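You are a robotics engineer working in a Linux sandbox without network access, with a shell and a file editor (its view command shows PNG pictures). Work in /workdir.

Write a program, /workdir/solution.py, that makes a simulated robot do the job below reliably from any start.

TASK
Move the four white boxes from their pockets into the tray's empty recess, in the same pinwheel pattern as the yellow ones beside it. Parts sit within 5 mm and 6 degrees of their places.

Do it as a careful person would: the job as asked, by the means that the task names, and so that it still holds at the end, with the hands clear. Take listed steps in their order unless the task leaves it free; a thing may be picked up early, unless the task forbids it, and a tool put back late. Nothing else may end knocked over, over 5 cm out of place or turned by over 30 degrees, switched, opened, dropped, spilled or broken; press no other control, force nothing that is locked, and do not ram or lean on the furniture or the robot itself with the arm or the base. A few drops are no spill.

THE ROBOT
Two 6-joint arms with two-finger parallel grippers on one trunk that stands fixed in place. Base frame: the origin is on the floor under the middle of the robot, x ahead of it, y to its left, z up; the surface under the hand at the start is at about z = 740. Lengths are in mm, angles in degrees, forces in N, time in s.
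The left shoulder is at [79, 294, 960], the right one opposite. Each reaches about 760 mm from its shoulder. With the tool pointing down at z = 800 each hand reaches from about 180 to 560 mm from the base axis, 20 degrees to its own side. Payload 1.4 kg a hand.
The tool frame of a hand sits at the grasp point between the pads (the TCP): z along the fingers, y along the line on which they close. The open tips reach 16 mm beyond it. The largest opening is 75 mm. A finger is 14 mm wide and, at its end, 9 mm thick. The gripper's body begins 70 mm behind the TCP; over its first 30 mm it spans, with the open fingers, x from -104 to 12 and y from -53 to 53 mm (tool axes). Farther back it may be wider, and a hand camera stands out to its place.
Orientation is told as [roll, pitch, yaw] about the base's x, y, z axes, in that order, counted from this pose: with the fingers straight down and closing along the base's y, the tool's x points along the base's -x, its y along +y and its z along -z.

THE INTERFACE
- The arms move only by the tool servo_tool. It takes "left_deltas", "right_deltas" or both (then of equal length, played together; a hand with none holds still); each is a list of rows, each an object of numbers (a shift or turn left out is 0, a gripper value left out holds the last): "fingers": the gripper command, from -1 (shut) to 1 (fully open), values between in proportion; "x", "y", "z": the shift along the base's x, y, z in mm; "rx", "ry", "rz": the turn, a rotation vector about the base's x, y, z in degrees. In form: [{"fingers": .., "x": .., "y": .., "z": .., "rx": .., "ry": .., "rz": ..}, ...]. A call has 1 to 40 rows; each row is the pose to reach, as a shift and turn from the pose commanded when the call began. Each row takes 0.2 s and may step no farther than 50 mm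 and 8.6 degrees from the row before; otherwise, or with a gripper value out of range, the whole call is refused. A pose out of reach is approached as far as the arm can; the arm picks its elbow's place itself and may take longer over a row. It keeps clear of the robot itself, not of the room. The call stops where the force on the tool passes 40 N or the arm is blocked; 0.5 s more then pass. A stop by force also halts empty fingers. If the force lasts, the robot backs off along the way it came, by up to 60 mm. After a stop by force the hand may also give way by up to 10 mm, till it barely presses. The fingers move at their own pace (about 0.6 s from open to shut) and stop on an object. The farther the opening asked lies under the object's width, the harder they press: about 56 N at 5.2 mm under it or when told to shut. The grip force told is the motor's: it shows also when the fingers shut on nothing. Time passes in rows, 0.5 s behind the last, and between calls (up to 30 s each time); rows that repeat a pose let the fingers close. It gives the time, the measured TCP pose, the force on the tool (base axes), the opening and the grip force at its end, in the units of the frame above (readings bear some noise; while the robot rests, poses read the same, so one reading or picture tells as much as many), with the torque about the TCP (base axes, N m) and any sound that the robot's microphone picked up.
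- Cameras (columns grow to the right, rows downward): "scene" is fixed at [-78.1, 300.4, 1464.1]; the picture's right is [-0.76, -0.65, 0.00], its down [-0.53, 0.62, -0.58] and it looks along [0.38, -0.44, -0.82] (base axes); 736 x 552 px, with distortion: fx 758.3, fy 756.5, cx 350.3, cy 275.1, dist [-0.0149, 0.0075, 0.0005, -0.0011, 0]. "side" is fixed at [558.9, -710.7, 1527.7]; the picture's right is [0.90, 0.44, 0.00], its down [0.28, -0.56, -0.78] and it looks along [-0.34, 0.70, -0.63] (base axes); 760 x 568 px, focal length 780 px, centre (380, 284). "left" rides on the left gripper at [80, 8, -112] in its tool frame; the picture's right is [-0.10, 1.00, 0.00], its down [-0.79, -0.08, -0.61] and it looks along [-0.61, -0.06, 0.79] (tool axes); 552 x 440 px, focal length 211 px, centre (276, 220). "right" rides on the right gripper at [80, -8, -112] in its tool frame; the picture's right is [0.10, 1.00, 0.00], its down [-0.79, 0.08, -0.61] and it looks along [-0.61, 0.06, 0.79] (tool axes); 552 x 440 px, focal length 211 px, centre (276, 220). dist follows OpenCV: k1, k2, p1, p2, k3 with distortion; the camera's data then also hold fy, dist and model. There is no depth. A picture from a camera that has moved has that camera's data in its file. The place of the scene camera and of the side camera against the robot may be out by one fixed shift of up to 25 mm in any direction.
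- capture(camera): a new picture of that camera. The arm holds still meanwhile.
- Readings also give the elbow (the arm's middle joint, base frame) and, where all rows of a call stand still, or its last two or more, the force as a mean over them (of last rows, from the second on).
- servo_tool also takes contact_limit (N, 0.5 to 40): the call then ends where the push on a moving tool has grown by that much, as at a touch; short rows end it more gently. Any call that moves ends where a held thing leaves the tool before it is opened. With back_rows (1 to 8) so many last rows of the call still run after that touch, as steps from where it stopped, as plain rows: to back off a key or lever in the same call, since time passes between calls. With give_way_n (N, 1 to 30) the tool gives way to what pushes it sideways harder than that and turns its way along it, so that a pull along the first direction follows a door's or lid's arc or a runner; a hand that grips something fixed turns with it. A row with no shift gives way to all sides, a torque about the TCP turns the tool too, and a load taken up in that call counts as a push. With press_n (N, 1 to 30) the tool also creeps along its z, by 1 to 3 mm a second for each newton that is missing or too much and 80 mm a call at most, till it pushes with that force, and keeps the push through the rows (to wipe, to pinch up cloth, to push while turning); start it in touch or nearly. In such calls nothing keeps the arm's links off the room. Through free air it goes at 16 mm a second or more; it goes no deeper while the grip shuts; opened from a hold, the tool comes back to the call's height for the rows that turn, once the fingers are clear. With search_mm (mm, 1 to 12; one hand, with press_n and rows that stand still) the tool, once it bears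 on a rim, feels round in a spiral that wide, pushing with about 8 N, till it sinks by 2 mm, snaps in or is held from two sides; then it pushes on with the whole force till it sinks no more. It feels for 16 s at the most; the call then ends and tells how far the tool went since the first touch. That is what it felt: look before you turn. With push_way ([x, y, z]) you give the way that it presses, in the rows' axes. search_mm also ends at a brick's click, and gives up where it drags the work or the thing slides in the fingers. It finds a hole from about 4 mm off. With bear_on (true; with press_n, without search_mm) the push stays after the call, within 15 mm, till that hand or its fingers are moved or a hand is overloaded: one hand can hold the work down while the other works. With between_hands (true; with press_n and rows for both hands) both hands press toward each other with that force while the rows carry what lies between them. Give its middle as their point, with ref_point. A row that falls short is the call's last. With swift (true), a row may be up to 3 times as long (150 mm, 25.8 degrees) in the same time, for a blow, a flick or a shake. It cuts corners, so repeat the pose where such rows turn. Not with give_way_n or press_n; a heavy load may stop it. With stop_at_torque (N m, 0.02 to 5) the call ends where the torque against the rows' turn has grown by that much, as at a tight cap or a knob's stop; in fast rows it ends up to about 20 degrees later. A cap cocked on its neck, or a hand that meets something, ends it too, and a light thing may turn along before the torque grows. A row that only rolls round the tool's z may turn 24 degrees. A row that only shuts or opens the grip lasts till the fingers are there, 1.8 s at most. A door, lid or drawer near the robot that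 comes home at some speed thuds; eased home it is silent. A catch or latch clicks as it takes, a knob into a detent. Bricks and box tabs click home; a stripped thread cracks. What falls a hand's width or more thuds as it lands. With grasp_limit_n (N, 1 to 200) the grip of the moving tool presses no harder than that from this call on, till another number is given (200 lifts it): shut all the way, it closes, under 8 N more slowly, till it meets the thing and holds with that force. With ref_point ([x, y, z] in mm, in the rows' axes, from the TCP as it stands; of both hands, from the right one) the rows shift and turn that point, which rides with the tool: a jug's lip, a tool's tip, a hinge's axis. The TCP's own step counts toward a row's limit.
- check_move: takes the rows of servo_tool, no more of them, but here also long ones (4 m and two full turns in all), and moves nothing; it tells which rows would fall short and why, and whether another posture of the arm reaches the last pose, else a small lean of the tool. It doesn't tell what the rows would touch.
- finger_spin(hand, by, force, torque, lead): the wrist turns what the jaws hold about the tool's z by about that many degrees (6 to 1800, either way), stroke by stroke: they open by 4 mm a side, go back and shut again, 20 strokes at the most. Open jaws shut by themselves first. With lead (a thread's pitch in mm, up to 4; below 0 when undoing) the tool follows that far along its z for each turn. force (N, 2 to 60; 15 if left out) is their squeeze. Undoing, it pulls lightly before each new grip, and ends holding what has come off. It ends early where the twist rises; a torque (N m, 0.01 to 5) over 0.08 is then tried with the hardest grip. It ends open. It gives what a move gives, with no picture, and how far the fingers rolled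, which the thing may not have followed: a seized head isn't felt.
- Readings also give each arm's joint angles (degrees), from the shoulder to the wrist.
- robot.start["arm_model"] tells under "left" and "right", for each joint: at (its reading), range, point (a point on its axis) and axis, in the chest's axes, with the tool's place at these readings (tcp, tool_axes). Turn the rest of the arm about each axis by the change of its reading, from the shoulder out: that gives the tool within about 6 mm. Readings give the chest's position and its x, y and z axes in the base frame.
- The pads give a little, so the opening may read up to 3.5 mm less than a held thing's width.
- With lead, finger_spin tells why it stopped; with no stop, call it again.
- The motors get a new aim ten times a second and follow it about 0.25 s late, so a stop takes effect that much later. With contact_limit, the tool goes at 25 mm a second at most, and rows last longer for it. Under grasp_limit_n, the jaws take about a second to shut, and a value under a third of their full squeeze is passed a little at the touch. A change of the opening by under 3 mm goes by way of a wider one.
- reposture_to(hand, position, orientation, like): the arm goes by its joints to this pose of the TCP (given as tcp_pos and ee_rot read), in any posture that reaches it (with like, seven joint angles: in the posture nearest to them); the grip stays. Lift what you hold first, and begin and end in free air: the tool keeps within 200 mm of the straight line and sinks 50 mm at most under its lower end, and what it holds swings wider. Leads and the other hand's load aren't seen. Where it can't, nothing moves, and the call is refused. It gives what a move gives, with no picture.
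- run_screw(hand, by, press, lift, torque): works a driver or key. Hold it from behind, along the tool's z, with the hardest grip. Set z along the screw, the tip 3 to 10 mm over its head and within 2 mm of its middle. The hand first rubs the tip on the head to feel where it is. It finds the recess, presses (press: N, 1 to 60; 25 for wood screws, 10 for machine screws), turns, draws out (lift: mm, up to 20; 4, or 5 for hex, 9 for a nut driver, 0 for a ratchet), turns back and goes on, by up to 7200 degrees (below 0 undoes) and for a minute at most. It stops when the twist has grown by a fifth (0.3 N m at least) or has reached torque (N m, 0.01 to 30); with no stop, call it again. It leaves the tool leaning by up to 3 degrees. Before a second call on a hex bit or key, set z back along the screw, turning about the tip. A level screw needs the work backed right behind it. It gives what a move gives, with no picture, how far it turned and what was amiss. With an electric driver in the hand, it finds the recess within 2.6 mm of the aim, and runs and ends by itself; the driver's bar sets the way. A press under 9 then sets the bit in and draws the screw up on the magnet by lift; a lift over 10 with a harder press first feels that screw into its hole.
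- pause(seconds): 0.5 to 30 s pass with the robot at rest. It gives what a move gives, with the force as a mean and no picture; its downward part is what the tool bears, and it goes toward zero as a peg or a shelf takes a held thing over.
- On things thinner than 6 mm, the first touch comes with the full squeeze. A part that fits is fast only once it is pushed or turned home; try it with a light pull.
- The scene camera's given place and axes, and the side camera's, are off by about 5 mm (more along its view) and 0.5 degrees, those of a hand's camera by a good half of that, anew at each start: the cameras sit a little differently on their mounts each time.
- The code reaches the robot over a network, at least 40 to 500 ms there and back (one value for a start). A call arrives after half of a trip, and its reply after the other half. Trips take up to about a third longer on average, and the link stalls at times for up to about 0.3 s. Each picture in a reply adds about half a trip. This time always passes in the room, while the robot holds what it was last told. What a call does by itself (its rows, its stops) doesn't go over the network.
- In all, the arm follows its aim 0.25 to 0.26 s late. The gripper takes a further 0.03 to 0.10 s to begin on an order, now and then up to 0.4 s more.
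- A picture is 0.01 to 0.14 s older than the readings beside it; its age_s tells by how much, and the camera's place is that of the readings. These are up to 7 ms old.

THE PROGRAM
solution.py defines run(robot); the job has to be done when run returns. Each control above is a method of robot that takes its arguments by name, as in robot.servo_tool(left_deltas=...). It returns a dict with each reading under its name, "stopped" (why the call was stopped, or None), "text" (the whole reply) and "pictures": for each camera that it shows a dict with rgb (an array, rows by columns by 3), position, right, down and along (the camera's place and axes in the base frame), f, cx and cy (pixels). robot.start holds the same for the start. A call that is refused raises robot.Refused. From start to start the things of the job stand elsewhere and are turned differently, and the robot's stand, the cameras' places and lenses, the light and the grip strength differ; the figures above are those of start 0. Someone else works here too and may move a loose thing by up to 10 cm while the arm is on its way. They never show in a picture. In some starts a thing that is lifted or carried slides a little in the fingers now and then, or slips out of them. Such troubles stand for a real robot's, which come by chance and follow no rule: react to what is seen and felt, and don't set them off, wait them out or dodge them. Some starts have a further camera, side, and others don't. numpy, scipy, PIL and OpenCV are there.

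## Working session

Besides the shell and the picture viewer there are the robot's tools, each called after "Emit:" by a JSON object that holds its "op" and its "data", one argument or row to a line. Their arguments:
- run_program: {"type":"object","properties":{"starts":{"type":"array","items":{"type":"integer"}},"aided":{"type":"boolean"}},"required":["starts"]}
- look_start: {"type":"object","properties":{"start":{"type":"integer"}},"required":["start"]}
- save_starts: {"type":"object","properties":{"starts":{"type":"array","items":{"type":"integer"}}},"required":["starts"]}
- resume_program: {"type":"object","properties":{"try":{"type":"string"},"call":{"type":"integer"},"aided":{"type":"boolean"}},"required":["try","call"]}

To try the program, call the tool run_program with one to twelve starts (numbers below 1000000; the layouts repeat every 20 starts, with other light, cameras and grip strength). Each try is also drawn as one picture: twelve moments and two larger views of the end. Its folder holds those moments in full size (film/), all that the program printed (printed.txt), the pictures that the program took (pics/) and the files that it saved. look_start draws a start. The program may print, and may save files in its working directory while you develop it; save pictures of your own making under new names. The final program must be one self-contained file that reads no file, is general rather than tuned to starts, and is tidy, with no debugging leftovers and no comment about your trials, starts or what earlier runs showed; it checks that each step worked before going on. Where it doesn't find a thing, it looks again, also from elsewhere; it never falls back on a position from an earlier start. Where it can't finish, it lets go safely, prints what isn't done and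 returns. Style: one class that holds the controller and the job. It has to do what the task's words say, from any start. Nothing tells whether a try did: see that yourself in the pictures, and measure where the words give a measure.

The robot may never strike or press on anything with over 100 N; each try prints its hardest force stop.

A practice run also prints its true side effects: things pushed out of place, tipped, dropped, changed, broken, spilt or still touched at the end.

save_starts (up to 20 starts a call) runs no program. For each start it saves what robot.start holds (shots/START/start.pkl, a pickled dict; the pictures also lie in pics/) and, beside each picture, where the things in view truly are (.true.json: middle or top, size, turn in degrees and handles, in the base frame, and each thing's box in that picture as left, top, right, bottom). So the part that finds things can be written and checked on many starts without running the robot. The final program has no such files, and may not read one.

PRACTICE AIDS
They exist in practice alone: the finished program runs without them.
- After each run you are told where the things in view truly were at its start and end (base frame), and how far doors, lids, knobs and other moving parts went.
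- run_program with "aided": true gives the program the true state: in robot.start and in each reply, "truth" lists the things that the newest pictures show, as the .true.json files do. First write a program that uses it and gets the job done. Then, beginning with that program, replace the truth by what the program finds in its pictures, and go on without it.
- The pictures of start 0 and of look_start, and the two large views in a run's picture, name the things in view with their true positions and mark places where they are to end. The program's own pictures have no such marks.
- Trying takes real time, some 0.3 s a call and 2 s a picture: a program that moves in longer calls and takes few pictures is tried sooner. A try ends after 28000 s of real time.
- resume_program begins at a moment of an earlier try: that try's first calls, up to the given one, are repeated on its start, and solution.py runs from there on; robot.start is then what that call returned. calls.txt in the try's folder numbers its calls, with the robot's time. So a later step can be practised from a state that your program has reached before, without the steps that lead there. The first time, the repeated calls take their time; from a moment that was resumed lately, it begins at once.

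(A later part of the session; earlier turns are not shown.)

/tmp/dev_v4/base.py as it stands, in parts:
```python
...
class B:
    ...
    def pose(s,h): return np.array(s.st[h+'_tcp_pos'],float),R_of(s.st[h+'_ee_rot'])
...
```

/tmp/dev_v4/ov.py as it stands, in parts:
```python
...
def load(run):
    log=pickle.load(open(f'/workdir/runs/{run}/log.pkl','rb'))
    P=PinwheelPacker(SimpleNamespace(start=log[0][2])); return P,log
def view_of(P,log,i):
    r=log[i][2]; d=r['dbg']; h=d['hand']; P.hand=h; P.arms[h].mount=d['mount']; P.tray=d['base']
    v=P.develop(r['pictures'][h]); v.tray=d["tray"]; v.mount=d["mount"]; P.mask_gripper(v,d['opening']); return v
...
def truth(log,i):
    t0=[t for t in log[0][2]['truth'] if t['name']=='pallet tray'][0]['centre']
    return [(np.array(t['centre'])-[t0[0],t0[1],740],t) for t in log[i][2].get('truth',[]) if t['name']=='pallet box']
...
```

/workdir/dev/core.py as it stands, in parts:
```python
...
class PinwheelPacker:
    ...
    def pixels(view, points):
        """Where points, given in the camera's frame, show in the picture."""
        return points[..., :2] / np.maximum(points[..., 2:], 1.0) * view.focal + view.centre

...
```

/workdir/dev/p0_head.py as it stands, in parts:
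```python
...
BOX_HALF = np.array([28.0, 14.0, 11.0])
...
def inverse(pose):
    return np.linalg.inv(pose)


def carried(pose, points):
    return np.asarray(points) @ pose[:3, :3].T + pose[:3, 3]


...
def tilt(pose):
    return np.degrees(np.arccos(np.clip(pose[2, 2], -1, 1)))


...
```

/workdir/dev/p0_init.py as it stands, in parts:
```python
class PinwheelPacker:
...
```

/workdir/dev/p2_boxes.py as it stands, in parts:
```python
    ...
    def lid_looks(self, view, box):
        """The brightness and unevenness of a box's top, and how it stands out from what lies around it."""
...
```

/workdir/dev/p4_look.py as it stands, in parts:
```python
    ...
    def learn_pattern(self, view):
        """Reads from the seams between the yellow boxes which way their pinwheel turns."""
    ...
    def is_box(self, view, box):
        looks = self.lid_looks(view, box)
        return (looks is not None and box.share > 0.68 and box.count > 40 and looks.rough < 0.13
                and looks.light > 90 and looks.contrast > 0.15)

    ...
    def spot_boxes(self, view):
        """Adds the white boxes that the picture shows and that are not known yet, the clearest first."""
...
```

```bash
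cd /workdir/dev; cat p5_job.py; cat dbg.py; cat mk.sh tr.sh
```

```text
    # ---- Planning

    @staticmethod
    def list_grips():
        """Ways to hold a box, each with the tool's pose in the box's frame. The second half mirrors the first."""
        back, end, _ = FINGER_STEPS[0]
        result = []
        for angle, lean in product(range(0, 360, 90), range(-20, 45, 5)):
            leaning = turn(y=-lean) @ DOWNWARD
            lowest = carried(leaning, [[7, 0, end], [back, 0, end]])[:, 2].min()
            middle = carried(leaning, [0, 0, end - GRIP_DEPTH / 2])[0]
            seat = shift(-middle, 0, BOX_HALF[2] - GRIP_DEPTH - lowest) @ leaning
            width = 2 * BOX_HALF[1 - angle // 90 % 2]
            for offset in (0,) if angle % 180 else (0, -8, 8, -14.3, 14.3):
                result.append(SimpleNamespace(pose=turn(z=angle) @ shift(x=offset) @ seat, width=width,
                                              opening=width + GRIP_PLAY,
                                              cost=0.06 * abs(lean - 15) + 0.35 * abs(offset)))
        return result

    def list_pushers(self):
        """Ways to set the shut fingers before a box's face, each with the tool's pose in a push frame."""
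        result = []
        for angle, lean in product(range(0, 360, 90), range(0, 45, 5)):
            pose = turn(z=angle) @ turn(y=-lean) @ DOWNWARD
            points = carried(pose, self.hand_points(0))
            low = points[points[:, 2] < points[:, 2].min() + 2 * BOX_HALF[2] - PUSH_HEIGHT]
            pose[:3, 3] = [-PUSH_GAP - low[:, 0].max(), -(low[:, 1].min() + low[:, 1].max()) / 2,
                           PUSH_HEIGHT - low[:, 2].min()]
            result.append(SimpleNamespace(pose=pose, opening=0, cost=0.06 * abs(lean - 15) + 1.5 * (angle % 180 == 0)))
        return result

    @staticmethod
    def push_frame(slot, box_pose, axis):
        """A frame on the tray's top under the middle of the box's outer end or side, with x the way inward."""
        way = slot.pose[:2, axis] * slot.inward[axis]
        return shift(*box_pose[:2, 3] - way * BOX_HALF[axis], TRAY_TOP) @ turn(z=np.degrees(np.arctan2(way[1], way[0])))

    def room_costs(self, ways, frame, solids, wanted=6.0):
        """What each of the ways to set the hand in this frame costs, for want of room from the solids."""
        poses = np.array([frame @ way.pose for way in ways])
        openings = np.array([way.opening for way in ways])
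        room = np.zeros(len(ways))
        for opening in set(openings):
            alike = openings == opening
            room[alike] = self.clearance(poses[alike], self.hand_points(opening, GRIP_PLAY), solids)
        return np.where(room > 1, 10 * np.maximum(0, 1 - room / wanted) ** 2, np.inf)

    def hand_costs(self, ways, frame, solids):
        """What each of the ways costs either hand, by the room, the arm's reach and earlier failures."""
        floors = [(shift(z=TRAY_TOP / 2 - 3), np.r_[TRAY_HALF, TRAY_TOP / 2]), (shift(z=-53), np.array([900, 900, 50]))]
        room = self.room_costs(ways, frame, solids + floors) + 2 * self.room_costs(ways, frame, [self.beam()], 20)
        free = np.isfinite(room)
        costs = np.tile(room, (len(HANDS), 1))
        poses = np.array([frame @ way.pose for way in ways])[free]
        failures = [sum(np.all(np.abs(gap(pose, failed)) < np.repeat((10, 22), 3)) for failed in self.failed_poses)
                    for pose in poses]
        for row, hand in zip(costs, HANDS) if free.any() else ():
            spare = self.reach(hand, np.vstack([poses, shift(z=40) @ poses])).reshape(2, -1).min(0)
            row[free] += np.where(spare > 0, 0.004 * np.maximum(0, 25 - spare) ** 2, np.inf) + 3.0 * np.array(failures)
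        return costs

    def cheapest(self, ways, *alternatives, **rest):
        """The best hand and way, from one or more tables of their costs."""
        base = np.add.outer([0.5 * (hand != self.hand) for hand in HANDS], [way.cost for way in ways])
        costs = np.array(alternatives) + base
        table, hand, way = np.unravel_index(costs.argmin(), costs.shape)
        return SimpleNamespace(cost=min(costs.min(), HOPELESS), flip=180 * table, hand=HANDS[hand], way=ways[way], **rest)

    def best_carry(self, taking, putting, **rest):
        """The best hand and grip for taking a box and putting it down, either end first."""
        return self.cheapest(self.grips, taking + putting, np.roll(taking, len(self.grips) // 2, axis=1) + putting, **rest)

    def best_push(self, slot, box_pose, axis, solids):
        costs = self.hand_costs(self.pushers, self.push_frame(slot, box_pose, axis), solids)
        return self.cheapest(self.pushers, costs, slot=slot, axis=axis)

    def obstructs(self, box, pose):
        """Whether the box lies where another one at this pose, or on its way down to it, would be."""
        points = np.vstack([sole(BOX_HALF) + [0, 0, z] for z in (4, 18, 32)])
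        return self.clearance([pose], points, [(box.pose, box.half)])[0] < 7

    def placings(self, slot, fixed, slots):
        """The two ways into a slot: straight in, or set back on the rim to be pushed home.

        Each has its costs by hand and grip, and what each of the other slots adds to them once it is filled.
        """
        for back in (0.0, SET_BACK):
            goal = slot.pose @ shift(-back * slot.inward[0], 0, TRAY_TOP - FLOOR if back else 0)
            costs = self.hand_costs(self.grips, goal, fixed)
            if back:
                costs += 0.5 + self.best_push(slot, goal, 0, fixed).cost
            beside = [0 if other is slot else self.room_costs(self.grips, goal, [(other.pose, BOX_HALF)])
                      for other in slots]
            yield SimpleNamespace(goal=goal, back=back, costs=costs, beside=beside)

    def plan(self):
        """The next box to carry, with hand, grip and goal, such that the later ones stay easy."""
        slots = [slot for slot in self.slots if self.occupant(slot) is None]
        boxes = self.unplaced()
        if not slots or not boxes:
            raise Setback("no further box is to be seen" if slots else "the yellow pattern is not to be seen")
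        fixed = self.fixtures() + [(slot.pose, BOX_HALF) for slot in self.slots if self.occupant(slot)]
        takes = [self.take_costs(box) for box in boxes]
        placings = [list(self.placings(slot, fixed, slots)) for slot in slots]

        @cache
        def later(taken, filled):
            """The least cost of what remains once these boxes have filled these slots."""
            steps = [min(min(self.best_carry(takes[b], put.costs + sum(put.beside[j] for j in filled)).cost
                             for put in placings[k]), 2 * DETOUR) + later(taken | {b}, filled | {k})
                     for b, k in product(set(range(len(boxes))) - taken, set(range(len(slots))) - filled)]
            return min(steps, default=0.0)

        options = []
        for (b, box), (k, slot) in product(enumerate(boxes), enumerate(slots)):
            for put in placings[k]:
                near = [other for other in boxes if other is not box and np.linalg.norm(gap(other.pose, put.goal)[:2]) < 130]
                costs = put.costs + self.room_costs(self.grips, put.goal, [(other.pose, other.half) for other in near])
                costs += HOPELESS * (box.half is ON_SIDE_HALF or any(self.obstructs(other, put.goal) for other in near))
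                options.append(self.best_carry(takes[b], costs, box=box, goal=put.goal, slot=slot, back=put.back,
                                               take=takes[b], put=put.costs, later=later(frozenset([b]), frozenset([k]))))
        astray = [box for box in boxes if self.in_the_way(box)]
        for choice in filter(None, (astray, boxes)):
            direct = [option for option in options if any(option.box is box for box in choice)]
            best = min(direct, key=lambda option: option.cost + option.later)
            if best.cost > DETOUR:
                best = min([best, *self.detours(choice, direct)], key=lambda option: option.cost + option.later)
            if best.cost < HOPELESS:
                return best
        return self.make_room(boxes)

    def take_costs(self, box):
        """The costs of taking a box as it lies; one on its side is taken by its ends."""
        costs = self.hand_costs(self.grips, self.at_rest(box), self.solids(without=box))
        return costs + [HOPELESS * (grip.width not in 2 * box.half[:2]) for grip in self.grips]

    def in_the_way(self, box):
        """Whether a box lies askew, on top of something or at the recess, and so had better go first."""
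        return self.at_rest(box) is box.pose or any(self.obstructs(box, slot.pose) for slot in self.slots)

    def free_stages(self, box):
        """Poses on the flat of the tray at which this box can be put down for a while."""
        poses = [shift(*place, TRAY_TOP + BOX_HALF[2]) @ turn(z=90) for place in STAGES]
        return [pose for pose in poses if not any(self.obstructs(other, pose) for other in self.boxes if other is not box)]

    def detours(self, boxes, options):
        """Moves that first put a box down on the tray, to take it with a better grip or to tip it off its side."""
        for box in boxes:
            onward = [option for option in options if option.box is box]
            for stage in self.free_stages(box):
                there = self.hand_costs(self.grips, stage, self.solids(without=box))
                later = min(min(self.best_carry(there, then.put).cost, 2 * DETOUR) + then.later for then in onward)
                for roll in (-TIPPING_TURN, TIPPING_TURN) if box.half is ON_SIDE_HALF else (0,):
                    goal = stage @ shift(z=6 * bool(roll)) @ turn(x=roll)
                    costs = self.hand_costs(self.grips, goal, self.solids(without=box)) if roll else there
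                    yield self.best_carry(onward[0].take, costs + DETOUR / 2, box=box, goal=goal, slot=None, later=later)

    def make_room(self, stuck):
        """A move that takes a placed box away from beside one that cannot be gripped."""
        options = [self.best_carry(self.take_costs(box), self.hand_costs(self.grips, stage, self.solids(without=box)),
                                   box=box, goal=stage, slot=None)
                   for box in filter(None, map(self.occupant, self.slots))
                   if any(self.obstructs(other, box.pose) for other in stuck) for stage in self.free_stages(box)]
        best = min(options, key=lambda option: option.cost, default=None)
        if best is None or best.cost >= HOPELESS:
            for box in stuck:
                self.forget(box)
            raise Setback("no way to take a box to a free place")
        return best

    def plan_push(self):
        """A push for a box that lies at a free slot but still on the rim, if there is such a box."""
        for box, slot in product(self.unplaced(), self.slots):
            offset = inverse(slot.pose) @ box.pose
            along, across = offset[:2, 3] * slot.inward
            if (self.occupant(slot) is None and -SET_BACK - 12 < along < 6 and -12 < across < 6
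                    and abs(offset[1, 0]) < 0.2 and offset[2, 3] < 9 and box.half is BOX_HALF and slot.pushes < 3):
                axis = int(across < -3.5 or abs(offset[2, 1]) > 0.1)
                option = self.best_push(slot, box.pose, axis, self.solids(without=box))
                if option.cost < 2 * DETOUR:
                    option.box = box
                    return option
        return None

    # ---- Picking

    def aim(self, box, goal_now, height, tolerance, tries):
        """Brings the hand to this height over a pose that goal_now() gives by what is seen of the box."""
        for attempt in range(tries + 1):
            if not self.refit(self.look(), box):
                self.forget(box)
                raise Setback("the box is not where it was")
            goal = shift(z=height) @ goal_now()
            miss = gap(goal, self.tool())
            within = np.abs(miss) < tolerance
            if within.all() or attempt == tries:
                return miss
            self.move(shift(z=-miss[2] * within[2]) @ goal)

    def come_down(self, box, goal_now, depth, tolerance):
        """Brings the fingers over their place at a box, then down beside it by depth."""
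        self.travel(shift(z=depth + 25) @ goal_now())
        miss = self.aim(box, goal_now, depth + 8, [2.5, 2.5, 6, 2, 2, 2], 5)
        if np.abs(miss[[0, 1, 3, 4, 5]]).max() > 4.5:
            raise Setback("the hand did not get over the box")
        if np.abs(self.aim(box, goal_now, 0, [tolerance] * 6, 5)).max() > 2 * tolerance:
            raise Setback("the fingers did not get down beside the box")

    def pick(self, option):
        def gripping():
            rest = self.at_rest(box)
            return shift(*box.pose[:3, 3] - rest[:3, 3]) @ rest @ grip.pose

        box, grip = option.box, option.way
        box.pose = box.pose @ turn(z=option.flip)
        self.engage(option.hand)
        self.set_fingers(grip.opening)
        self.come_down(box, gripping, GRIP_DEPTH, 1.8)
        self.set_fingers(0)
        if abs(self.opening() - grip.width + 1) > 3.5:
            raise Setback("the fingers did not close on the box")
        self.refit(self.look(), box)
        box.width, box.origin = grip.width, self.at_rest(box)
        box.grip = box.first_grip = self.squared(inverse(self.tool()) @ box.pose)
        self.held = box
        self.nudge(z=20)

    @staticmethod
    def squared(grip):
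        """A box's pose in the tool frame, set square between the pads."""
        axis = grip[:3, np.abs(grip[1, :3]).argmax()]
        return moved(grip, np.r_[0, 0, 0, np.degrees(np.cross(axis * np.sign(axis[1]), [0, 1, 0]))])

    # ---- Placing

    def watch_held(self):
        """Looks, and gives the held box's pose in the tray frame, also where it has slid or swung."""
        view = self.look()
        box, tool = self.held, self.tool()
        prior = tool @ box.first_grip
        across = np.cross(tool[:3, 1], [0, 0, 1])
        frame = shift(*prior[:3, 3])
        frame[:3, :3] = Rotation.from_matrix(np.c_[across, tool[:3, 1], np.cross(across, tool[:3, 1])]).as_matrix()
        pivot = inverse(prior) @ frame
        fit = best_fit(self.fit_box(view, box, prior, [0.8, 1, 6, 0.4, 3, 0.4], (3, 2, 1.5), pivot, start)
                       for start in [tool @ box.grip, *(shift(z=-drop) @ prior for drop in (0, 4, 8))])
        if fit.share < 0.75:
            swung = [shift(z=-drop) @ tool @ shift(z=10) @ turn(y=angle) @ shift(z=-10) @ box.first_grip
                     for drop, angle in product((0, 4, 8), range(-60, 61, 10))]
            wide = best_fit(self.fit_box(view, box, start, [2, 1, 3, 0.4, 6, 0.4], (4, 2.5, 1.5), pivot)
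                            for start in swung)
            fit = wide if wide.merit > 1.25 * fit.merit and wide.share > 0.75 else fit
        if fit.share > 0.55:
            box.grip = inverse(tool) @ fit.pose
        box.pose = tool @ box.grip
        return box.pose

    def free_travel(self, slot):
        """How far the box may lie inward of its place, along and across, before it meets a neighbour."""
        result = np.full(2, np.inf)
        for box in filter(None, map(self.occupant, self.slots)):
            points = carried(inverse(slot.pose) @ box.pose, corners(box.half))[:, :2] * slot.inward
            apart = points.min(0) - BOX_HALF[:2]
            if apart.min() < -12 and apart.max() < 14:
                result[apart.argmax()] = min(result[apart.argmax()], apart.max())
        return result

    def measure(self, slot):
        """By a new look: the held box's way inward of its slot, its height and twist, and the push on it."""
        offset = inverse(slot.pose) @ self.watch_held()
        if np.linalg.norm(gap(self.held.grip, self.held.first_grip)[3:]) > 9:
            raise Setback("the box has turned in the fingers")
        return SimpleNamespace(inward=offset[:2, 3] * slot.inward, height=offset[2, 3],
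                               twist=np.abs(rotation_vector(offset)).max(),
                               pushed=(self.strain @ slot.pose[:3, :2]) * slot.inward)

    def place(self, slot, back):
        """Lowers the box just outside its neighbours, slides it up against them and sets it down.

        With back, it is left that far out along its length, with its outer end on the rim.
        """
        def tool_at(inward, height):
            return slot.pose @ shift(*inward * slot.inward, height) @ inverse(self.held.grip)

        def step(inward, height):
            self.move(tool_at(inward, height))
            return self.measure(slot)

        free = self.free_travel(slot)
        bounded = np.isfinite(free) & [not back, True]
        target, floor = (np.array([-back, 2.0]), TRAY_TOP - FLOOR) if back else (np.full(2, 4.0), 0.0)
        slot.pushes = 0
        self.travel(tool_at(np.where(bounded, free - 5, target), 40))
        now = self.measure(slot)
        for attempt in range(3):
            outside = np.where(bounded, free - 5 - 2 * attempt, target)
            if attempt:
                self.nudge(z=6 - self.strain[2])
                now = self.measure(slot)
            if now.height > 18:
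                for _ in range(6):
                    if np.abs(now.inward - outside).max() < 2.5 and now.twist < 1.5 and now.height < 36:
                        break
                    now = step(outside, np.clip(now.height - 3, 27, 30))
                for _ in range(2):
                    if now.height > 15 and self.strain[2] > -9:
                        now = step(outside, 10)
            for _ in range(6):
                against = (now.inward > 5) | (now.pushed > 6 + 2 * attempt) & (now.inward > -3)
                done = np.where(bounded, against, np.abs(now.inward - target) < 2.5)
                if now.height > 18 or now.pushed.max() > 15 or (done.all() and now.twist < 1.5):
                    break
                further = np.where(done, now.inward, np.maximum(now.inward + 4, 6))
                now = step(np.where(bounded, further, target), min(now.height, 11))
            for _ in range(3):
                if now.height > 18 or now.height < floor + 1 or self.strain[2] < -12:
                    break
                now = step(np.where(bounded, now.inward, target), floor - 2.5)
            if now.height < floor + 2.5:
                break
        if now.height > floor + 7:
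            raise Setback("the box does not go down into its place")
        for _ in range(2):
            if not back and now.height < 2.5 and (now.inward[~bounded] > 0).any():
                now = step(np.where(bounded, now.inward, -3.5), now.height)
        self.review(self.release())

    def set_down(self, goal):
        """Puts the held box down on the flat, at a pose in the tray frame."""
        def hanging():
            return carried(box.pose, corners(box.half))[:, 2].min() - ground

        def tool_at(height):
            pose = goal @ inverse(box.first_grip)
            pose[2, 3] = self.tool()[2, 3] + height - hanging()
            return pose

        box, ground = self.held, carried(goal, corners(self.held.half))[:, 2].min()
        self.travel(tool_at(36))
        for height in (26, 8, -2, -2, None):
            self.watch_held()
            if height is None or hanging() < 1.5 or self.strain[2] < -12:
                break
            self.move(tool_at(height))
        self.forget(self.release())

    def release(self):
        """Lets go of the held box without strain, rises clear of it and gives it."""
        self.relax((2, 2, 8))
        box, self.held = self.held, None
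        self.set_fingers(box.width + GRIP_PLAY)
        self.nudge(z=34)
        return box

    def review(self, box):
        """Sees how a box lies now."""
        if not self.refit(self.look(), box):
            self.forget(box)

    def push_home(self, option):
        """Slides a box off the rim into its slot with the shut fingers."""
        box, slot, axis = option.box, option.slot, option.axis
        slot.pushes += 1
        self.engage(option.hand)
        self.set_fingers(0)
        self.come_down(box, lambda: self.push_frame(slot, box.pose, axis) @ option.way.pose,
                       2 * BOX_HALF[2] - PUSH_HEIGHT, 2.5)
        home = self.push_frame(slot, slot.pose, axis)
        way = home[:3, 0]
        self.strain[:] = 0
        for beyond in (5, 9, 13) if np.isfinite(self.free_travel(slot)[axis]) else (5,):
            self.move(home @ shift(x=PUSH_GAP + beyond) @ option.way.pose, pace=4.0)
            box.pose = slot.pose
            self.look()
            if self.strain @ way > 6:
                break
        self.nudge(*-way * (max(0, self.strain @ way) + 6))
        self.nudge(z=34)
        self.review(box)

    # ---- The job

    def set_aside(self):
        """Puts the held box down where the hand has most room, or back where it came from."""
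        box = self.held
        goals = [stage @ turn(z=flip) for stage in self.free_stages(box) for flip in (0, 180)] + [box.origin]
        tools = [goal @ inverse(box.first_grip) for goal in goals]
        room = self.clearance(tools, self.hand_points(box.width + GRIP_PLAY), self.solids(without=box))
        room = np.where(self.reach(self.hand, tools) > 0, room, 0)
        room[-1] = 2
        self.set_down(goals[room.argmax()])

    def let_go(self):
        """Opens the fingers a little where they are, and rises."""
        if self.held is not None:
            self.forget(self.held)
        if self.state[f"{self.hand}_grip_force"] > 5:
            self.set_fingers(min(75, self.opening() + GRIP_PLAY))
        self.relax()
        self.nudge(z=max(5, 70 - self.tool()[2, 3]))

    def recover(self):
        """Gets the hand empty and clear after a setback."""
        for attempt in range(4) if self.hand else ():
            try:
                return self.set_aside() if self.held is not None and attempt < 2 else self.let_go()
            except (Setback, self.robot.Refused) as setback:
                print(f"While getting clear: {setback}")
        return None

    def carry(self, option):
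        """Makes a planned move. A pose at which it goes wrong is less welcome from then on."""
        pose = self.at_rest(option.box) @ turn(z=option.flip)
        try:
            self.pick(option)
            pose = option.goal
            if option.slot:
                self.place(option.slot, option.back)
            else:
                self.set_down(option.goal)
        except Setback:
            self.failed_poses.append(pose @ option.way.pose)
            raise

    def pack(self):
        """Moves boxes until a last look shows all four in their places; tells whether it came to that."""
        self.locate_tray()
        self.engage(HANDS[int(carried(self.tray, [*RECESS, 0])[1] < -30)])
        for _ in range(24):
            try:
                self.survey()
                if self.slots and all(self.occupant(slot) for slot in self.slots):
                    return True
                if push := self.plan_push():
                    self.push_home(push)
                else:
                    self.carry(self.plan())
            except (Setback, self.robot.Refused) as setback:
                print(f"Setback: {setback}")
                self.recover()
        return False

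    def run(self):
        try:
            if self.pack():
                print("Done: the four white boxes sit in the recess.")
            else:
                missing = sum(self.occupant(slot) is None for slot in self.slots) if self.slots else 4
                print(f"Not done: {missing} of the four places in the recess are not seen to be filled.")
            self.park()
        except (Setback, self.robot.Refused) as setback:
            print(f"Stopped: {setback}")
import pickle, time, traceback
class Rec:
    def __init__(s,r,log): s._r=r; s._log=log; s.start=r.start; s.Refused=r.Refused; log.append(('start',{},dict(r.start)))
    def __getattr__(s,n):
        f=getattr(s._r,n)
        def g(**kw):
            r=f(**kw); s._log.append((n,kw,dict(r))); return r
        return g
class Dbg(PinwheelPacker):
    def __init__(s,robot):
        s.log=[]; s.out=open('trace.txt','w'); s.ft=[]; s.fits=[]; super().__init__(Rec(robot,s.log))
    def p(s,*a):
        with np.printoptions(precision=1,suppress=True,linewidth=200,floatmode='fixed'): print(f'{len(s.log)-1:3d}',' '.join(' '.join(str(x).split()) for x in a),file=s.out,flush=True)
    def ps(s,T): return np.r_[T[:3,3],rotation_vector(turn(z=-heading(T))@T)[:2],heading(T)]
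    def servo(s,rows,**o):
        try: super().servo(rows,**o)
        finally:
            r=s.log[-1][2]; h=s.hand
            if h+'_opening' in r: s.p('mv',h[0],len(rows),np.array([rows[-1].get(k,0) for k in ('x','y','z','rx','ry','rz')]),'->',s.ps(s.tool()@DOWNWARD),'F',np.array(r[h+'_contact_force']),'op',r[h+'_opening'],r['stopped'] or '','t',r['clock'])
    def fit_tray(s,*a):
        r=super().fit_tray(*a); s.ft.append(r); return r
    def look(s):
        s.ft=[]; v=super().look(); ft=([f for f in s.ft if f.pose is v.tray] or [SimpleNamespace(share=-max(f.share for f in s.ft),count=0)])[0]; a=s.arms[s.hand]; s.log[-1][2]['dbg']=dict(tray=v.tray,mount=a.mount,hand=s.hand,opening=s.opening(),boxes=[(b.pose.copy(),b.half,b is s.held) for b in s.boxes],base=s.tray,anchor=s.held and s.held.first_grip)
        s.p('look',f'{ft.share:.2f}',ft.count,'tool',s.ps(s.tool()@DOWNWARD),'err',a.error); s.fits=[]; s.ft=[]; return v
    def fit_box(s,view,box,*a,**k):
        r=super().fit_box(view,box,*a,**k); s.fits.append(r); return r
    def tell(s,box,tag,*more):
        r=([f for f in s.fits if f.pose is box.pose] or s.fits[-1:])[0]
        s.log[-1][2].setdefault('fits',[]).append(((box.pose.copy(),r.share,r.count),box.half,box is s.held))
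        tr=s.log[-1][2].get('truth'); e=''
        if tr:
            t0=[t for t in s.robot.start['truth'] if t['name']=='pallet tray'][0]['centre']; W=[(np.array(t['centre'])-[t0[0],t0[1],740],t) for t in tr if t['name']=='pallet box']
            if W: w,t=min(W,key=lambda w:np.linalg.norm(w[0]-box.pose[:3,3])); e=f"true {w.astype(int)} {t['yaw']} {t['tilt']}"
        s.p('  '+tag,s.ps(box.pose),f'{r.share:.2f}',r.count,*more,e)
    def refit(s,view,box,*a):
        r=super().refit(view,box,*a); s.tell(box,'box' if r else 'NOBOX'); return r
    def watch_held(s):
        r=super().watch_held(); s.fits.sort(key=lambda f:f.merit); s.tell(s.held,'held',gap(r,s.tool()@s.held.first_grip),'strain',s.strain); return r
    def spot_boxes(s,view):
        n=len(s.boxes); super().spot_boxes(view)
        for b in s.boxes[n:]: s.tell(b,'new' if b.half is BOX_HALF else 'newSIDE')
def _wrap(name):
    def f(s,*a,**k):
        name=='plan_push' or s.p(name.upper()); t=time.process_time()
        try: r=getattr(PinwheelPacker,name)(s,*a,**k)
        except Setback as e: s.p('SETBACK',e); raise
        if name=='plan' and r: s.p('plan',r.hand,'box',s.ps(r.box.pose),'slot' if r.slot else 'STAGE',s.ps(r.goal),'grip',s.ps(r.way.pose@DOWNWARD),r.way.width,'back',getattr(r,'back',None),round(r.cost,1),round(getattr(r,'later',0),1),f'{time.process_time()-t:.1f}s')
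        if name=='plan_push' and r: s.p('push',r.hand,'axis',r.axis,'box',s.ps(r.box.pose),'way',s.ps(r.way.pose@DOWNWARD),round(r.cost,1))
        return r
    setattr(Dbg,name,f)
for n in ('survey','plan','pick','place','release','inspect','set_aside','set_down','let_go','recover','follow_tray','push_home','plan_push'):
    if hasattr(PinwheelPacker,n): _wrap(n)
def run(robot):
    d=Dbg(robot)
    try: d.run()
    except Exception: traceback.print_exc(); d.p(traceback.format_exc())
    finally: pickle.dump(d.log,open('log.pkl','wb'))
cd /workdir/dev; cat p0_head.py p0_init.py p1_vision.py p2_boxes.py p3_arm.py p4_look.py p5_job.py > core.py
if [ "$1" = final ]; then cat core.py p6_tail.py > ../solution.py; else cat core.py dbg.py > ../solution.py; fi
python3 -m py_compile ../solution.py
# usage: tr.sh RUN [from] [to] [all]
f=/workdir/runs/$1/trace.txt
if [ "$4" = all ]; then cat $f; else grep -v -e " look" -e " mv " $f; fi | awk -v a=${2:-0} -v b=${3:-9999} '$1>=a && $1<=b' | sed 's/\[ /[/g; s/strain/s/; s/ true / T/' | cut -c1-200
```

```bash
cd /workdir/dev; cat ov.py t7.py t10.py off.py; nproc; ls ../runs ../shots
```

```text
"""overlay: python3 ov.py run call call ... -> /tmp/ov.png"""
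import pickle,sys
from core import *
np.set_printoptions(precision=2,suppress=True,linewidth=220)
def load(run):
    log=pickle.load(open(f'/workdir/runs/{run}/log.pkl','rb'))
    P=PinwheelPacker(SimpleNamespace(start=log[0][2])); return P,log
def view_of(P,log,i):
    r=log[i][2]; d=r['dbg']; h=d['hand']; P.hand=h; P.arms[h].mount=d['mount']; P.tray=d['base']
    v=P.develop(r['pictures'][h]); v.tray=d["tray"]; v.mount=d["mount"]; P.mask_gripper(v,d['opening']); return v
def wire(P,v,im,pose,half,col,k):
    c=corners(half); u=P.pixels(v,carried(pose,c))
    for a in range(8):
        for b in (1,2,4):
            if not a&b: cv2.line(im,*[tuple((((u[j]+.5)*k-.5)*16).astype(int).tolist()) for j in (a,a|b)],col,1,cv2.LINE_AA,4)
def truth(log,i):
    t0=[t for t in log[0][2]['truth'] if t['name']=='pallet tray'][0]['centre']
    return [(np.array(t['centre'])-[t0[0],t0[1],740],t) for t in log[i][2].get('truth',[]) if t['name']=='pallet box']
if __name__=='__main__':
    P,log=load(sys.argv[1]); ims=[]; args=sys.argv[2:]; k=3; raw='raw' in args; full='full' in args
    for i in [int(a) for a in args if a.isdigit()]:
        v=view_of(P,log,i); r=log[i][2]
        if full: k=1 if len(args)>5 else 2
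        im=cv2.resize(r['pictures'][P.hand]['rgb'][...,::-1],None,fx=k,fy=k,interpolation=cv2.INTER_CUBIC)
        if not raw:
            for (pose,sh,n),half,held in r.get('fits',[])[-(12 if full else 3):]: wire(P,v,im,v.tray@pose,half,(0,0,255),k)
            for u in P.pixels(v,carried(v.tray,P.tray_edges(inverse(v.tray)[:3,3])[:,:3])):
                if abs(u).max()<2000: cv2.circle(im,tuple((((u+.5)*k-.5)*16).astype(int).tolist()),14,(255,0,0),-1,cv2.LINE_AA,4)
        if not full: im=im[130*k:290*k,170*k:380*k]
        im=im.copy(); cv2.putText(im,str(i),(5,20),0,.7,(0,255,255),2); ims.append(im)
    if len(ims)%2 and len(ims)>1: ims.append(ims[0]*0)
    cv2.imwrite('/tmp/ov.png',ims[0] if len(ims)==1 else np.vstack([np.hstack(ims[j:j+2]) for j in range(0,len(ims),2)]))
"""held-box fit error against truth, free fit"""
import ov, core
from ov import *
import os
def frames(runs,want_held=True):
    for run in runs:
        P,log=load(run); trays=pickle.load(open(f'/tmp/{run}.tray','rb')) if os.path.exists(f'/tmp/{run}.tray') else {}
        for i,(n,kw,r) in enumerate(log):
            if 'dbg' not in r or not r.get('fits') or r['fits'][-1][2]!=want_held or not r.get('truth'): continue
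            v=view_of(P,log,i); v.tray=trays.get(i,v.tray)
            old=r['dbg']['tray']; pose=inverse(v.tray)@old@r['fits'][-1][0][0]
            P.boxes=[SimpleNamespace(pose=p,half=h) for p,h,_ in r['dbg']['boxes']]
            if not P.boxes: continue
            b=min(P.boxes,key=lambda b:np.linalg.norm(b.pose[:3,3]-pose[:3,3])); b.pose=pose; P.held=b if want_held else None
            T=[x for x in truth(log,i)]
            if not T: continue
            w,t=min(T,key=lambda w:np.linalg.norm(w[0]-pose[:3,3]))
            if np.linalg.norm(w-pose[:3,3])>12: continue
            yield run,i,P,v,b,w,t,r['dbg']
if __name__=='__main__':
  E=[]
  for run,i,P,v,b,w,t,d in frames(sys.argv[1:]):
    tool=inverse(v.mount@v.tray); g=P.squared(inverse(tool)@b.pose); g[:3,3]=carried(inverse(tool),w); prior=tool@g; pivot=inverse(g)@shift(*g[:3,3])
    eye=inverse(v.tray)[:3,3]; ray=(w-eye)/np.linalg.norm(w-eye); out=[]
    for spread in ([4,1.5,4,.5,3,.5],):
        trials=[P.fit_box(v,b,prior,spread,(3,2,1.5),pivot,shift(*ray*k)@prior) for k in (-3,0,3)]
        f=max(trials,key=lambda f:f.count); e=f.pose[:3,3]-w; gg=inverse(tool)@f.pose
        out+=[e@ray,np.linalg.norm(e-ray*(e@ray)),gg[1,3]]
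    E.append(out+[d['opening']]); print(run[4:],i,'w%d'%d['opening'],np.array(out),f'{f.share:.2f}',f.count,f'tilt {tilt(f.pose):.1f}',t['tilt'],np.array([(x.pose[:3,3]-w)@ray for x in trials])) if i%4==1 else 0
  E=np.array(E)
  for m in (E[:,-1]>40,E[:,-1]<40): print(m.sum(),E[m].mean(0),E[m].std(0))
from ov import *
from collections import defaultdict
R=defaultdict(list)
for run in sys.argv[1:]:
    P,log=load(run)
    for i,(n,kw,r) in enumerate(log):
        if 'dbg' not in r: continue
        v=view_of(P,log,i); P.boxes=[SimpleNamespace(pose=p,half=h) for p,h,_ in r['dbg']['boxes']]
        fit=P.fit_tray(v,v.tray,(2.9,2))
        if fit.share<0.55 or fit.count<90: continue
        T=fit.pose; f=P.profiles(v,T,P.tray_edges(inverse(T)[:3,3]),3); off,cl=P.matches(f,3)
        e=f.edges; depth=carried(T,e[:,:3])[:,2]
        for k in range(len(e)):
            p=e[k,:3]; where='outer' if max(abs(p[0])-119,abs(p[1])-159)>0 else 'pocket' if p[0]<-30 else 'recess' if p[1]<0 else 'yellow'
            side=f'{e[k,6]:+.0f}{e[k,7]:+.0f}'
            R[where,int(e[k,9]),round(p[2],1),side].append(off[k]*depth[k]/v.focal if cl[k] else np.nan)
for k in sorted(R):
    a=np.array(R[k]); g=a[~np.isnan(a)]
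    if len(g)>60: print(k,len(a),f'clear {len(g)/len(a):.2f}',np.percentile(g,(15,50,85)))
"""offline helper: builds the class from the parts"""
import pickle,glob,json,sys
src=open('/workdir/dev/p0_head.py').read()+"class V:\n"+open('/workdir/dev/p1_vision.py').read()
import os
if os.path.exists('/workdir/dev/p2_boxes.py'): src+=open('/workdir/dev/p2_boxes.py').read()
exec(src)
np.set_printoptions(precision=2,suppress=True,linewidth=220)
def read_pose(r,h):
    T=shift(*r[h+'_tcp_pos']); T[:3,:3]=Rotation.from_euler('xyz',r[h+'_ee_rot'],degrees=True).as_matrix(); return T@DOWNWARD
def make(st):
    v=V(); v.boxes=[]; v.held=None
    v.read_mount={h:inverse(read_pose(st,h))@v.develop(st['pictures'][h]).read for h in HANDS}
    v.mount=dict(v.read_mount); v.mount_share={h:0 for h in HANDS}
    return v
def draw(v,view,items,k=2,crop=None):
    im=cv2.resize(view.rgb[...,::-1].clip(0,255).astype(np.uint8),None,fx=k,fy=k,interpolation=cv2.INTER_CUBIC)
    for pose,edges,col in items:
        for u in v.pixels(view,carried(pose,edges[:,:3])):
            if abs(u).max()<2000: cv2.circle(im,tuple((((u+.5)*k-.5)*16).astype(int).tolist()),12,col,-1,cv2.LINE_AA,4)
    if crop: im=im[crop[0]*k:crop[1]*k,crop[2]*k:crop[3]*k]
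    return im
2
../runs:
002_start0
003_start0
003_start9
004_start0
005_start0
005_start3
005_start6
005_start9
006_start9
007_start9
008_start1
008_start2
008_start3
008_start6
008_start7
008_start9
009_start0
009_start1
009_start17
009_start4
010_start102
010_start103
010_start105
010_start106
010_start107
010_start108
010_start109
010_start110
011_start105
012_start105
013_start17
014_start17
015_start17

../shots:
0
1
10
11
12
13
14
15
16
17
18
19
2
200
201
202
203
204
205
206
207
208
209
210
211
212
213
214
215
216
217
218
219
3
4
5
6
7
8
9
```

```bash
cd /workdir/dev; cat > t14.py <<'EOF'
"""box detection on logged outlook views"""
from ov import *
import time,glob,os
runs=sys.argv[1:]
for run in runs:
    P,log=load(run)
    for i,(n,kw,r) in enumerate(log):
        if 'dbg' not in r or not r.get('truth'): continue
        d=r['dbg']
        if d['opening']<70: continue
        v=view_of(P,log,i)
        tool=inverse(v.mount@v.tray)
        if tool[2,3]<85: continue
        P.boxes=[]; P.held=None; P.slots=[]
        P.learn_pattern(v)
        seen=[]
        orig=P.is_box
        def isb(view,box):
            lk=P.lid_looks(view,box); ok=PinwheelPacker.is_box(P,view,box); seen.append((box,lk,ok,len(P.boxes))); return ok
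        P.is_box=isb
        t=time.process_time(); P.spot_boxes(v); t=time.process_time()-t
        del P.is_box
        T=truth(log,i)
        print(run[4:],i,f'z{tool[2,3]:.0f} found',len(P.boxes),'of',len(T),f'{t:.1f}s', 'slots' if P.slots else 'NOSLOTS')
        def near(b):
            if not T: return 99,None
            w,t=min(T,key=lambda w:np.linalg.norm(w[0]-b.pose[:3,3])); return np.linalg.norm(w-b.pose[:3,3]),t
        done=set()
        for b,lk,ok,nb in seen:
            e,t=near(b); key=tuple((b.pose[:2,3]/3).round())
            chosen=any(b is x for x in P.boxes)
            if key in done and not chosen: continue
            done.add(key)
            if (ok and e>4) or (not ok and e<5) or (chosen and (lk.contrast<0.25 or lk.rough>0.09 or b.share<0.75)) or (e>8 and b.share>0.68 and b.count>40 and lk and lk.rough<0.13):
                print('   ','CHOSEN' if chosen else 'ok' if ok else 'no',b.pose[:3,3].round(),f'tilt {tilt(b.pose):.0f} side {int(b.half is not BOX_HALF)} e={e:.1f} ttilt {t and t["tilt"]} share {b.share:.2f} n {b.count}',lk and f'light {lk.light:.0f} rough {lk.rough:.3f} con {lk.contrast:.2f}')
        for w,t in T:
            if all(np.linalg.norm(w-b.pose[:3,3])>6 for b in P.boxes): print('    MISSED',w.round(),t['tilt'],P.pixels(v,carried(v.tray,w)).round())
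EOF
export OMP_NUM_THREADS=1 OPENBLAS_NUM_THREADS=1
(python3 t14.py 009_start0 009_start1 009_start17 009_start4 010_start102 010_start103 > /tmp/a.txt 2>&1 &) ; python3 t14.py 010_start105 010_start106 010_start107 010_start108 010_start109 010_start110 > /tmp/b.txt 2>&1; sleep 20; cat /tmp/a.txt /tmp/b.txt | cut -c1-170 | head -220
```

```text
start105 3 z167 found 4 of 8 17.0s slots
    MISSED [26. 50. 18.] 0 [332. 225.]
    MISSED [69. 35. 18.] 0 [316. 243.]
    MISSED [41. 93. 18.] 0 [355. 234.]
    MISSED [84. 78. 18.] 0 [339. 251.]
start105 172 z111 found 2 of 8 15.6s slots
    no [ 42. -37.  18.] tilt 0 side 0 e=0.8 ttilt 0 share 0.93 n 81 light 166 rough 0.130 con 0.48
    no [ 82. -50.  22.] tilt 2 side 0 e=4.9 ttilt 0 share 0.93 n 67 light 134 rough 0.147 con 0.30
    MISSED [ 85. -48.  18.] 0 [291. 177.]
    MISSED [ 43. -37.  18.] 0 [309. 142.]
    MISSED [69. 35. 18.] 0 [371. 172.]
    MISSED [26. 50. 18.] 0 [406. 134.]
    MISSED [84. 78. 18.] 0 [402. 187.]
    MISSED [41. 93. 18.] 0 [440. 153.]
start106 3 z172 found 4 of 8 11.8s slots
    MISSED [26. 50. 18.] 0 [325. 219.]
    MISSED [69. 35. 18.] 0 [312. 239.]
    MISSED [41. 93. 18.] 0 [350. 228.]
    MISSED [84. 78. 18.] 0 [335. 246.]
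start106 135 z113 found 4 of 8 13.8s slots
    ok [ 83. -50.  21.] tilt 1 side 0 e=4.3 ttilt 0 share 0.90 n 76 light 161 rough 0.104 con 0.38
    CHOSEN [ 40. -34.  18.] tilt 2 side 0 e=1.5 ttilt 0 share 0.96 n 86 light 130 rough 0.115 con 0.46
    CHOSEN [ 86. -48.  18.] tilt 1 side 0 e=1.3 ttilt 0 share 1.00 n 67 light 160 rough 0.102 con 0.46
    MISSED [69. 35. 18.] 0 [369. 166.]
    MISSED [26. 50. 18.] 0 [407. 131.]
    MISSED [84. 78. 18.] 0 [399. 179.]
    MISSED [41. 93. 18.] 0 [440. 149.]
start107 3 z168 found 4 of 8 13.3s slots
    CHOSEN [-71.  53.  18.] tilt 0 side 0 e=1.3 ttilt 0 share 0.99 n 86 light 121 rough 0.102 con 0.54
    MISSED [26. 50. 18.] 0 [317. 226.]
    MISSED [69. 35. 18.] 0 [304. 245.]
    MISSED [41. 93. 18.] 0 [341. 234.]
    MISSED [84. 78. 18.] 0 [326. 252.]
start107 252 z172 found 4 of 8 21.5s slots
    no [ -73. -100.   17.] tilt 7 side 0 e=101.9 ttilt 0 share 0.96 n 69 light 259 rough 0.065 con 0.03
    no [-72. -50.  19.] tilt 5 side 0 e=78.7 ttilt 0 share 0.85 n 69 light 257 rough 0.031 con 0.02
    no [-73.   1.  18.] tilt 0 side 0 e=59.1 ttilt 0 share 0.98 n 65 light 162 rough 0.108 con 0.06
    CHOSEN [-73.  50.  18.] tilt 0 side 0 e=75.2 ttilt 0 share 1.00 n 80 light 112 rough 0.094 con 0.16
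    ok [-73.  98.  17.] tilt 4 side 0 e=109.8 ttilt 0 share 0.86 n 72 light 95 rough 0.117 con 0.17
    MISSED [ 70. -85.  18.] 0 [205. 184.]
    MISSED [26. 50. 18.] 0 [305. 164.]
    MISSED [69. 36. 18.] 0 [290. 191.]
    MISSED [41. 93. 18.] 0 [333. 177.]
    MISSED [84. 78. 18.] 0 [315. 202.]
start108 3 z170 found 4 of 8 18.8s slots
    ok [-80.  -2.  20.] tilt 4 side 0 e=50.2 ttilt 0 share 0.92 n 69 light 94 rough 0.121 con 0.25
    no [ 67. -50.  25.] tilt 38 side 0 e=85.7 ttilt 0 share 0.87 n 73 light 79 rough 0.121 con 0.19
    MISSED [26. 50. 18.] 0 [325. 225.]
    MISSED [69. 35. 18.] 0 [311. 243.]
    MISSED [41. 93. 18.] 0 [349. 234.]
    MISSED [84. 78. 18.] 0 [333. 251.]
start109 3 z170 found 4 of 8 17.1s slots
    MISSED [26. 50. 18.] 0 [320. 223.]
    MISSED [69. 35. 18.] 0 [306. 242.]
    MISSED [41. 93. 18.] 0 [343. 232.]
    MISSED [84. 78. 18.] 0 [328. 249.]
start109 22 z170 found 2 of 8 11.4s slots
    no [ -73. -101.   20.] tilt 4 side 0 e=51.5 ttilt 5 share 1.00 n 84 light 217 rough 0.069 con 0.03
    ok [-72. -53.  21.] tilt 8 side 0 e=14.4 ttilt 5 share 0.83 n 70 light 163 rough 0.094 con 0.19
    no [-73.  46.  17.] tilt 6 side 0 e=45.9 ttilt 0 share 0.92 n 66 light 80 rough 0.098 con 0.18
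    ok [-73. -50.  18.] tilt 10 side 0 e=15.4 ttilt 5 share 0.82 n 54 light 163 rough 0.094 con 0.19
    MISSED [-150.   81.   11.] 0 [439. -26.]
    MISSED [-150. -101.   11.] 0 [225. -63.]
    MISSED [26. 50. 18.] 0 [345. 165.]
    MISSED [69. 35. 18.] 0 [326. 192.]
    MISSED [41. 93. 18.] 0 [371. 177.]
    MISSED [84. 78. 18.] 0 [351. 202.]
start109 110 z167 found 3 of 8 18.5s slots
    no [ 68. -91.  18.] tilt 0 side 0 e=1.9 ttilt 0 share 1.00 n 40 light 193 rough 0.022 con 0.56
    no [ 67. -90.  18.] tilt 0 side 0 e=1.5 ttilt 0 share 0.95 n 39 light 193 rough 0.021 con 0.62
    MISSED [ 66. -90.  18.] 0 [237. 220.]
    MISSED [26. 50. 18.] 0 [327. 203.]
    MISSED [69. 35. 18.] 0 [312. 223.]
    MISSED [41. 93. 18.] 0 [350. 211.]
    MISSED [84. 78. 18.] 0 [334. 230.]
start109 196 z111 found 3 of 8 15.8s slots
    no [ 83. -49.  21.] tilt 2 side 0 e=3.9 ttilt 0 share 0.85 n 71 light 128 rough 0.150 con 0.31
    CHOSEN [ 42. -36.  18.] tilt 0 side 0 e=0.5 ttilt 0 share 0.94 n 82 light 177 rough 0.092 con 0.47
    ok [ 28. -50.  18.] tilt 0 side 0 e=19.6 ttilt 0 share 0.68 n 50 light 182 rough 0.081 con 0.42
    MISSED [ 85. -48.  18.] 0 [284. 180.]
    MISSED [69. 35. 18.] 0 [361. 171.]
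    MISSED [26. 50. 18.] 0 [392. 131.]
    MISSED [84. 78. 18.] 0 [392. 184.]
    MISSED [41. 93. 18.] 0 [425. 149.]
start110 3 z166 found 4 of 8 15.2s slots
    MISSED [26. 50. 18.] 0 [330. 224.]
    MISSED [69. 35. 18.] 0 [315. 242.]
    MISSED [41. 93. 18.] 0 [354. 233.]
    MISSED [84. 78. 18.] 0 [337. 250.]
```

```bash
sleep 45; grep -v -e "MISSED \[26. 50" -e "MISSED \[69. 3[56]" -e "MISSED \[41. 93" -e "MISSED \[84. 78" /tmp/a.txt | cut -c1-170; cd /workdir/dev; python3 ov.py 010_start107 252 raw full; cp /tmp/ov.png /tmp/ov1.png;  python3 ov.py 010_start105 172 raw full
```

```text
(no output)
```

View /tmp/ov1.png

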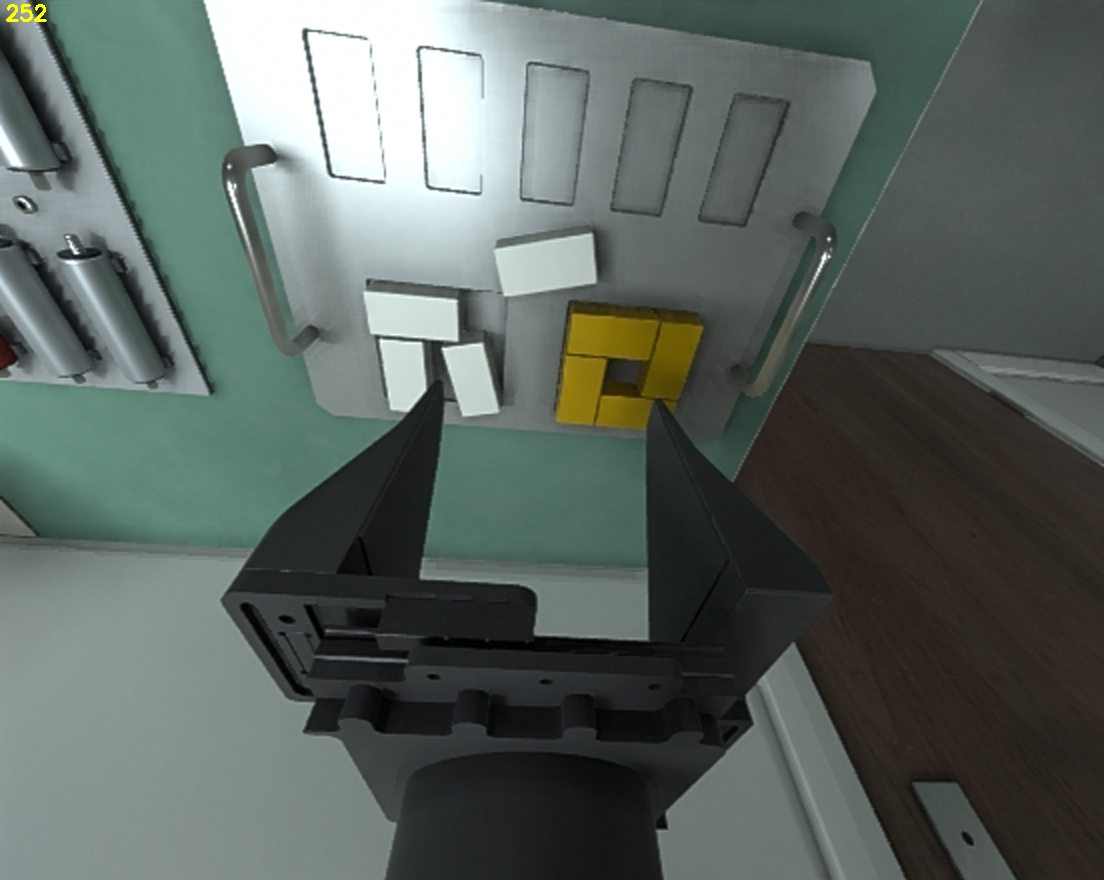

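View /tmp/ov.png

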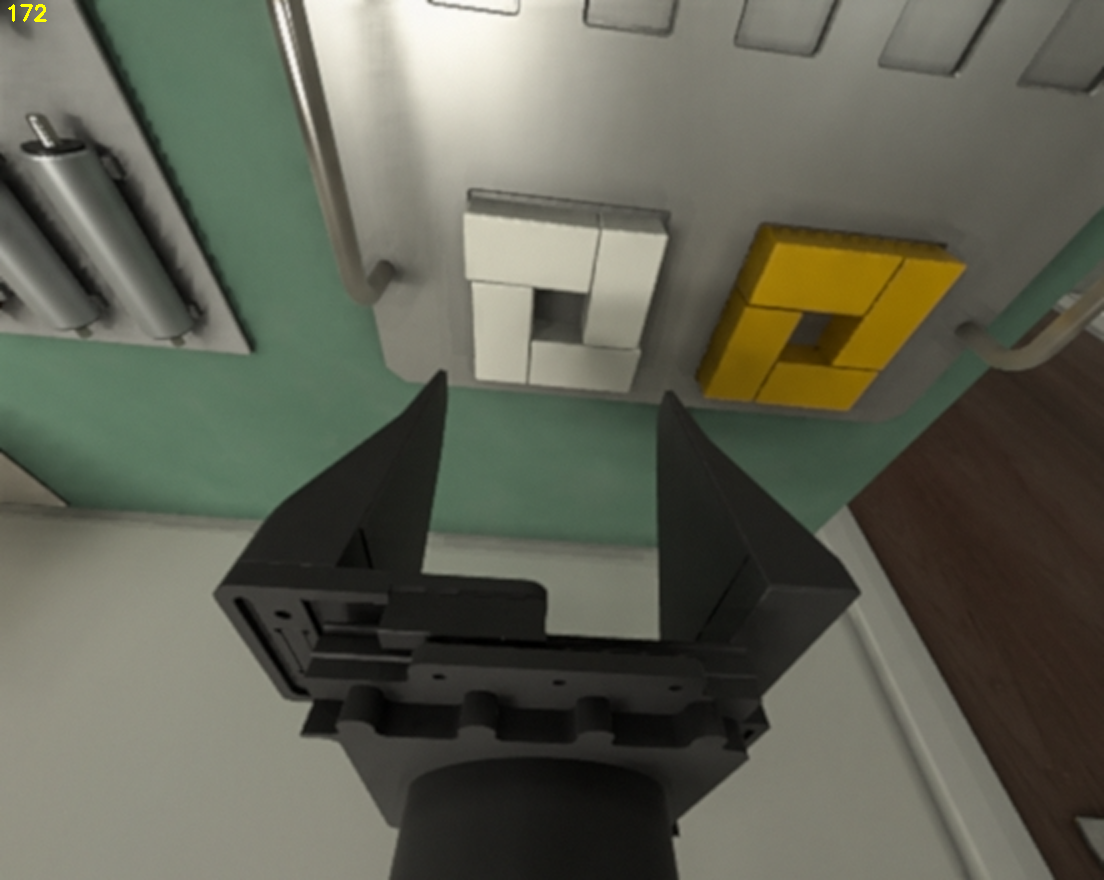

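```bash
ps aux | grep t14 | head; grep -v -e "MISSED \[26. 50" -e "MISSED \[69. 3[56]" -e "MISSED \[41. 93" -e "MISSED \[84. 78" /tmp/a.txt | cut -c1-170
```

```text
agent     4390  0.0  0.0   4320  2676 ?        S    11:29   0:00 grep t14
```

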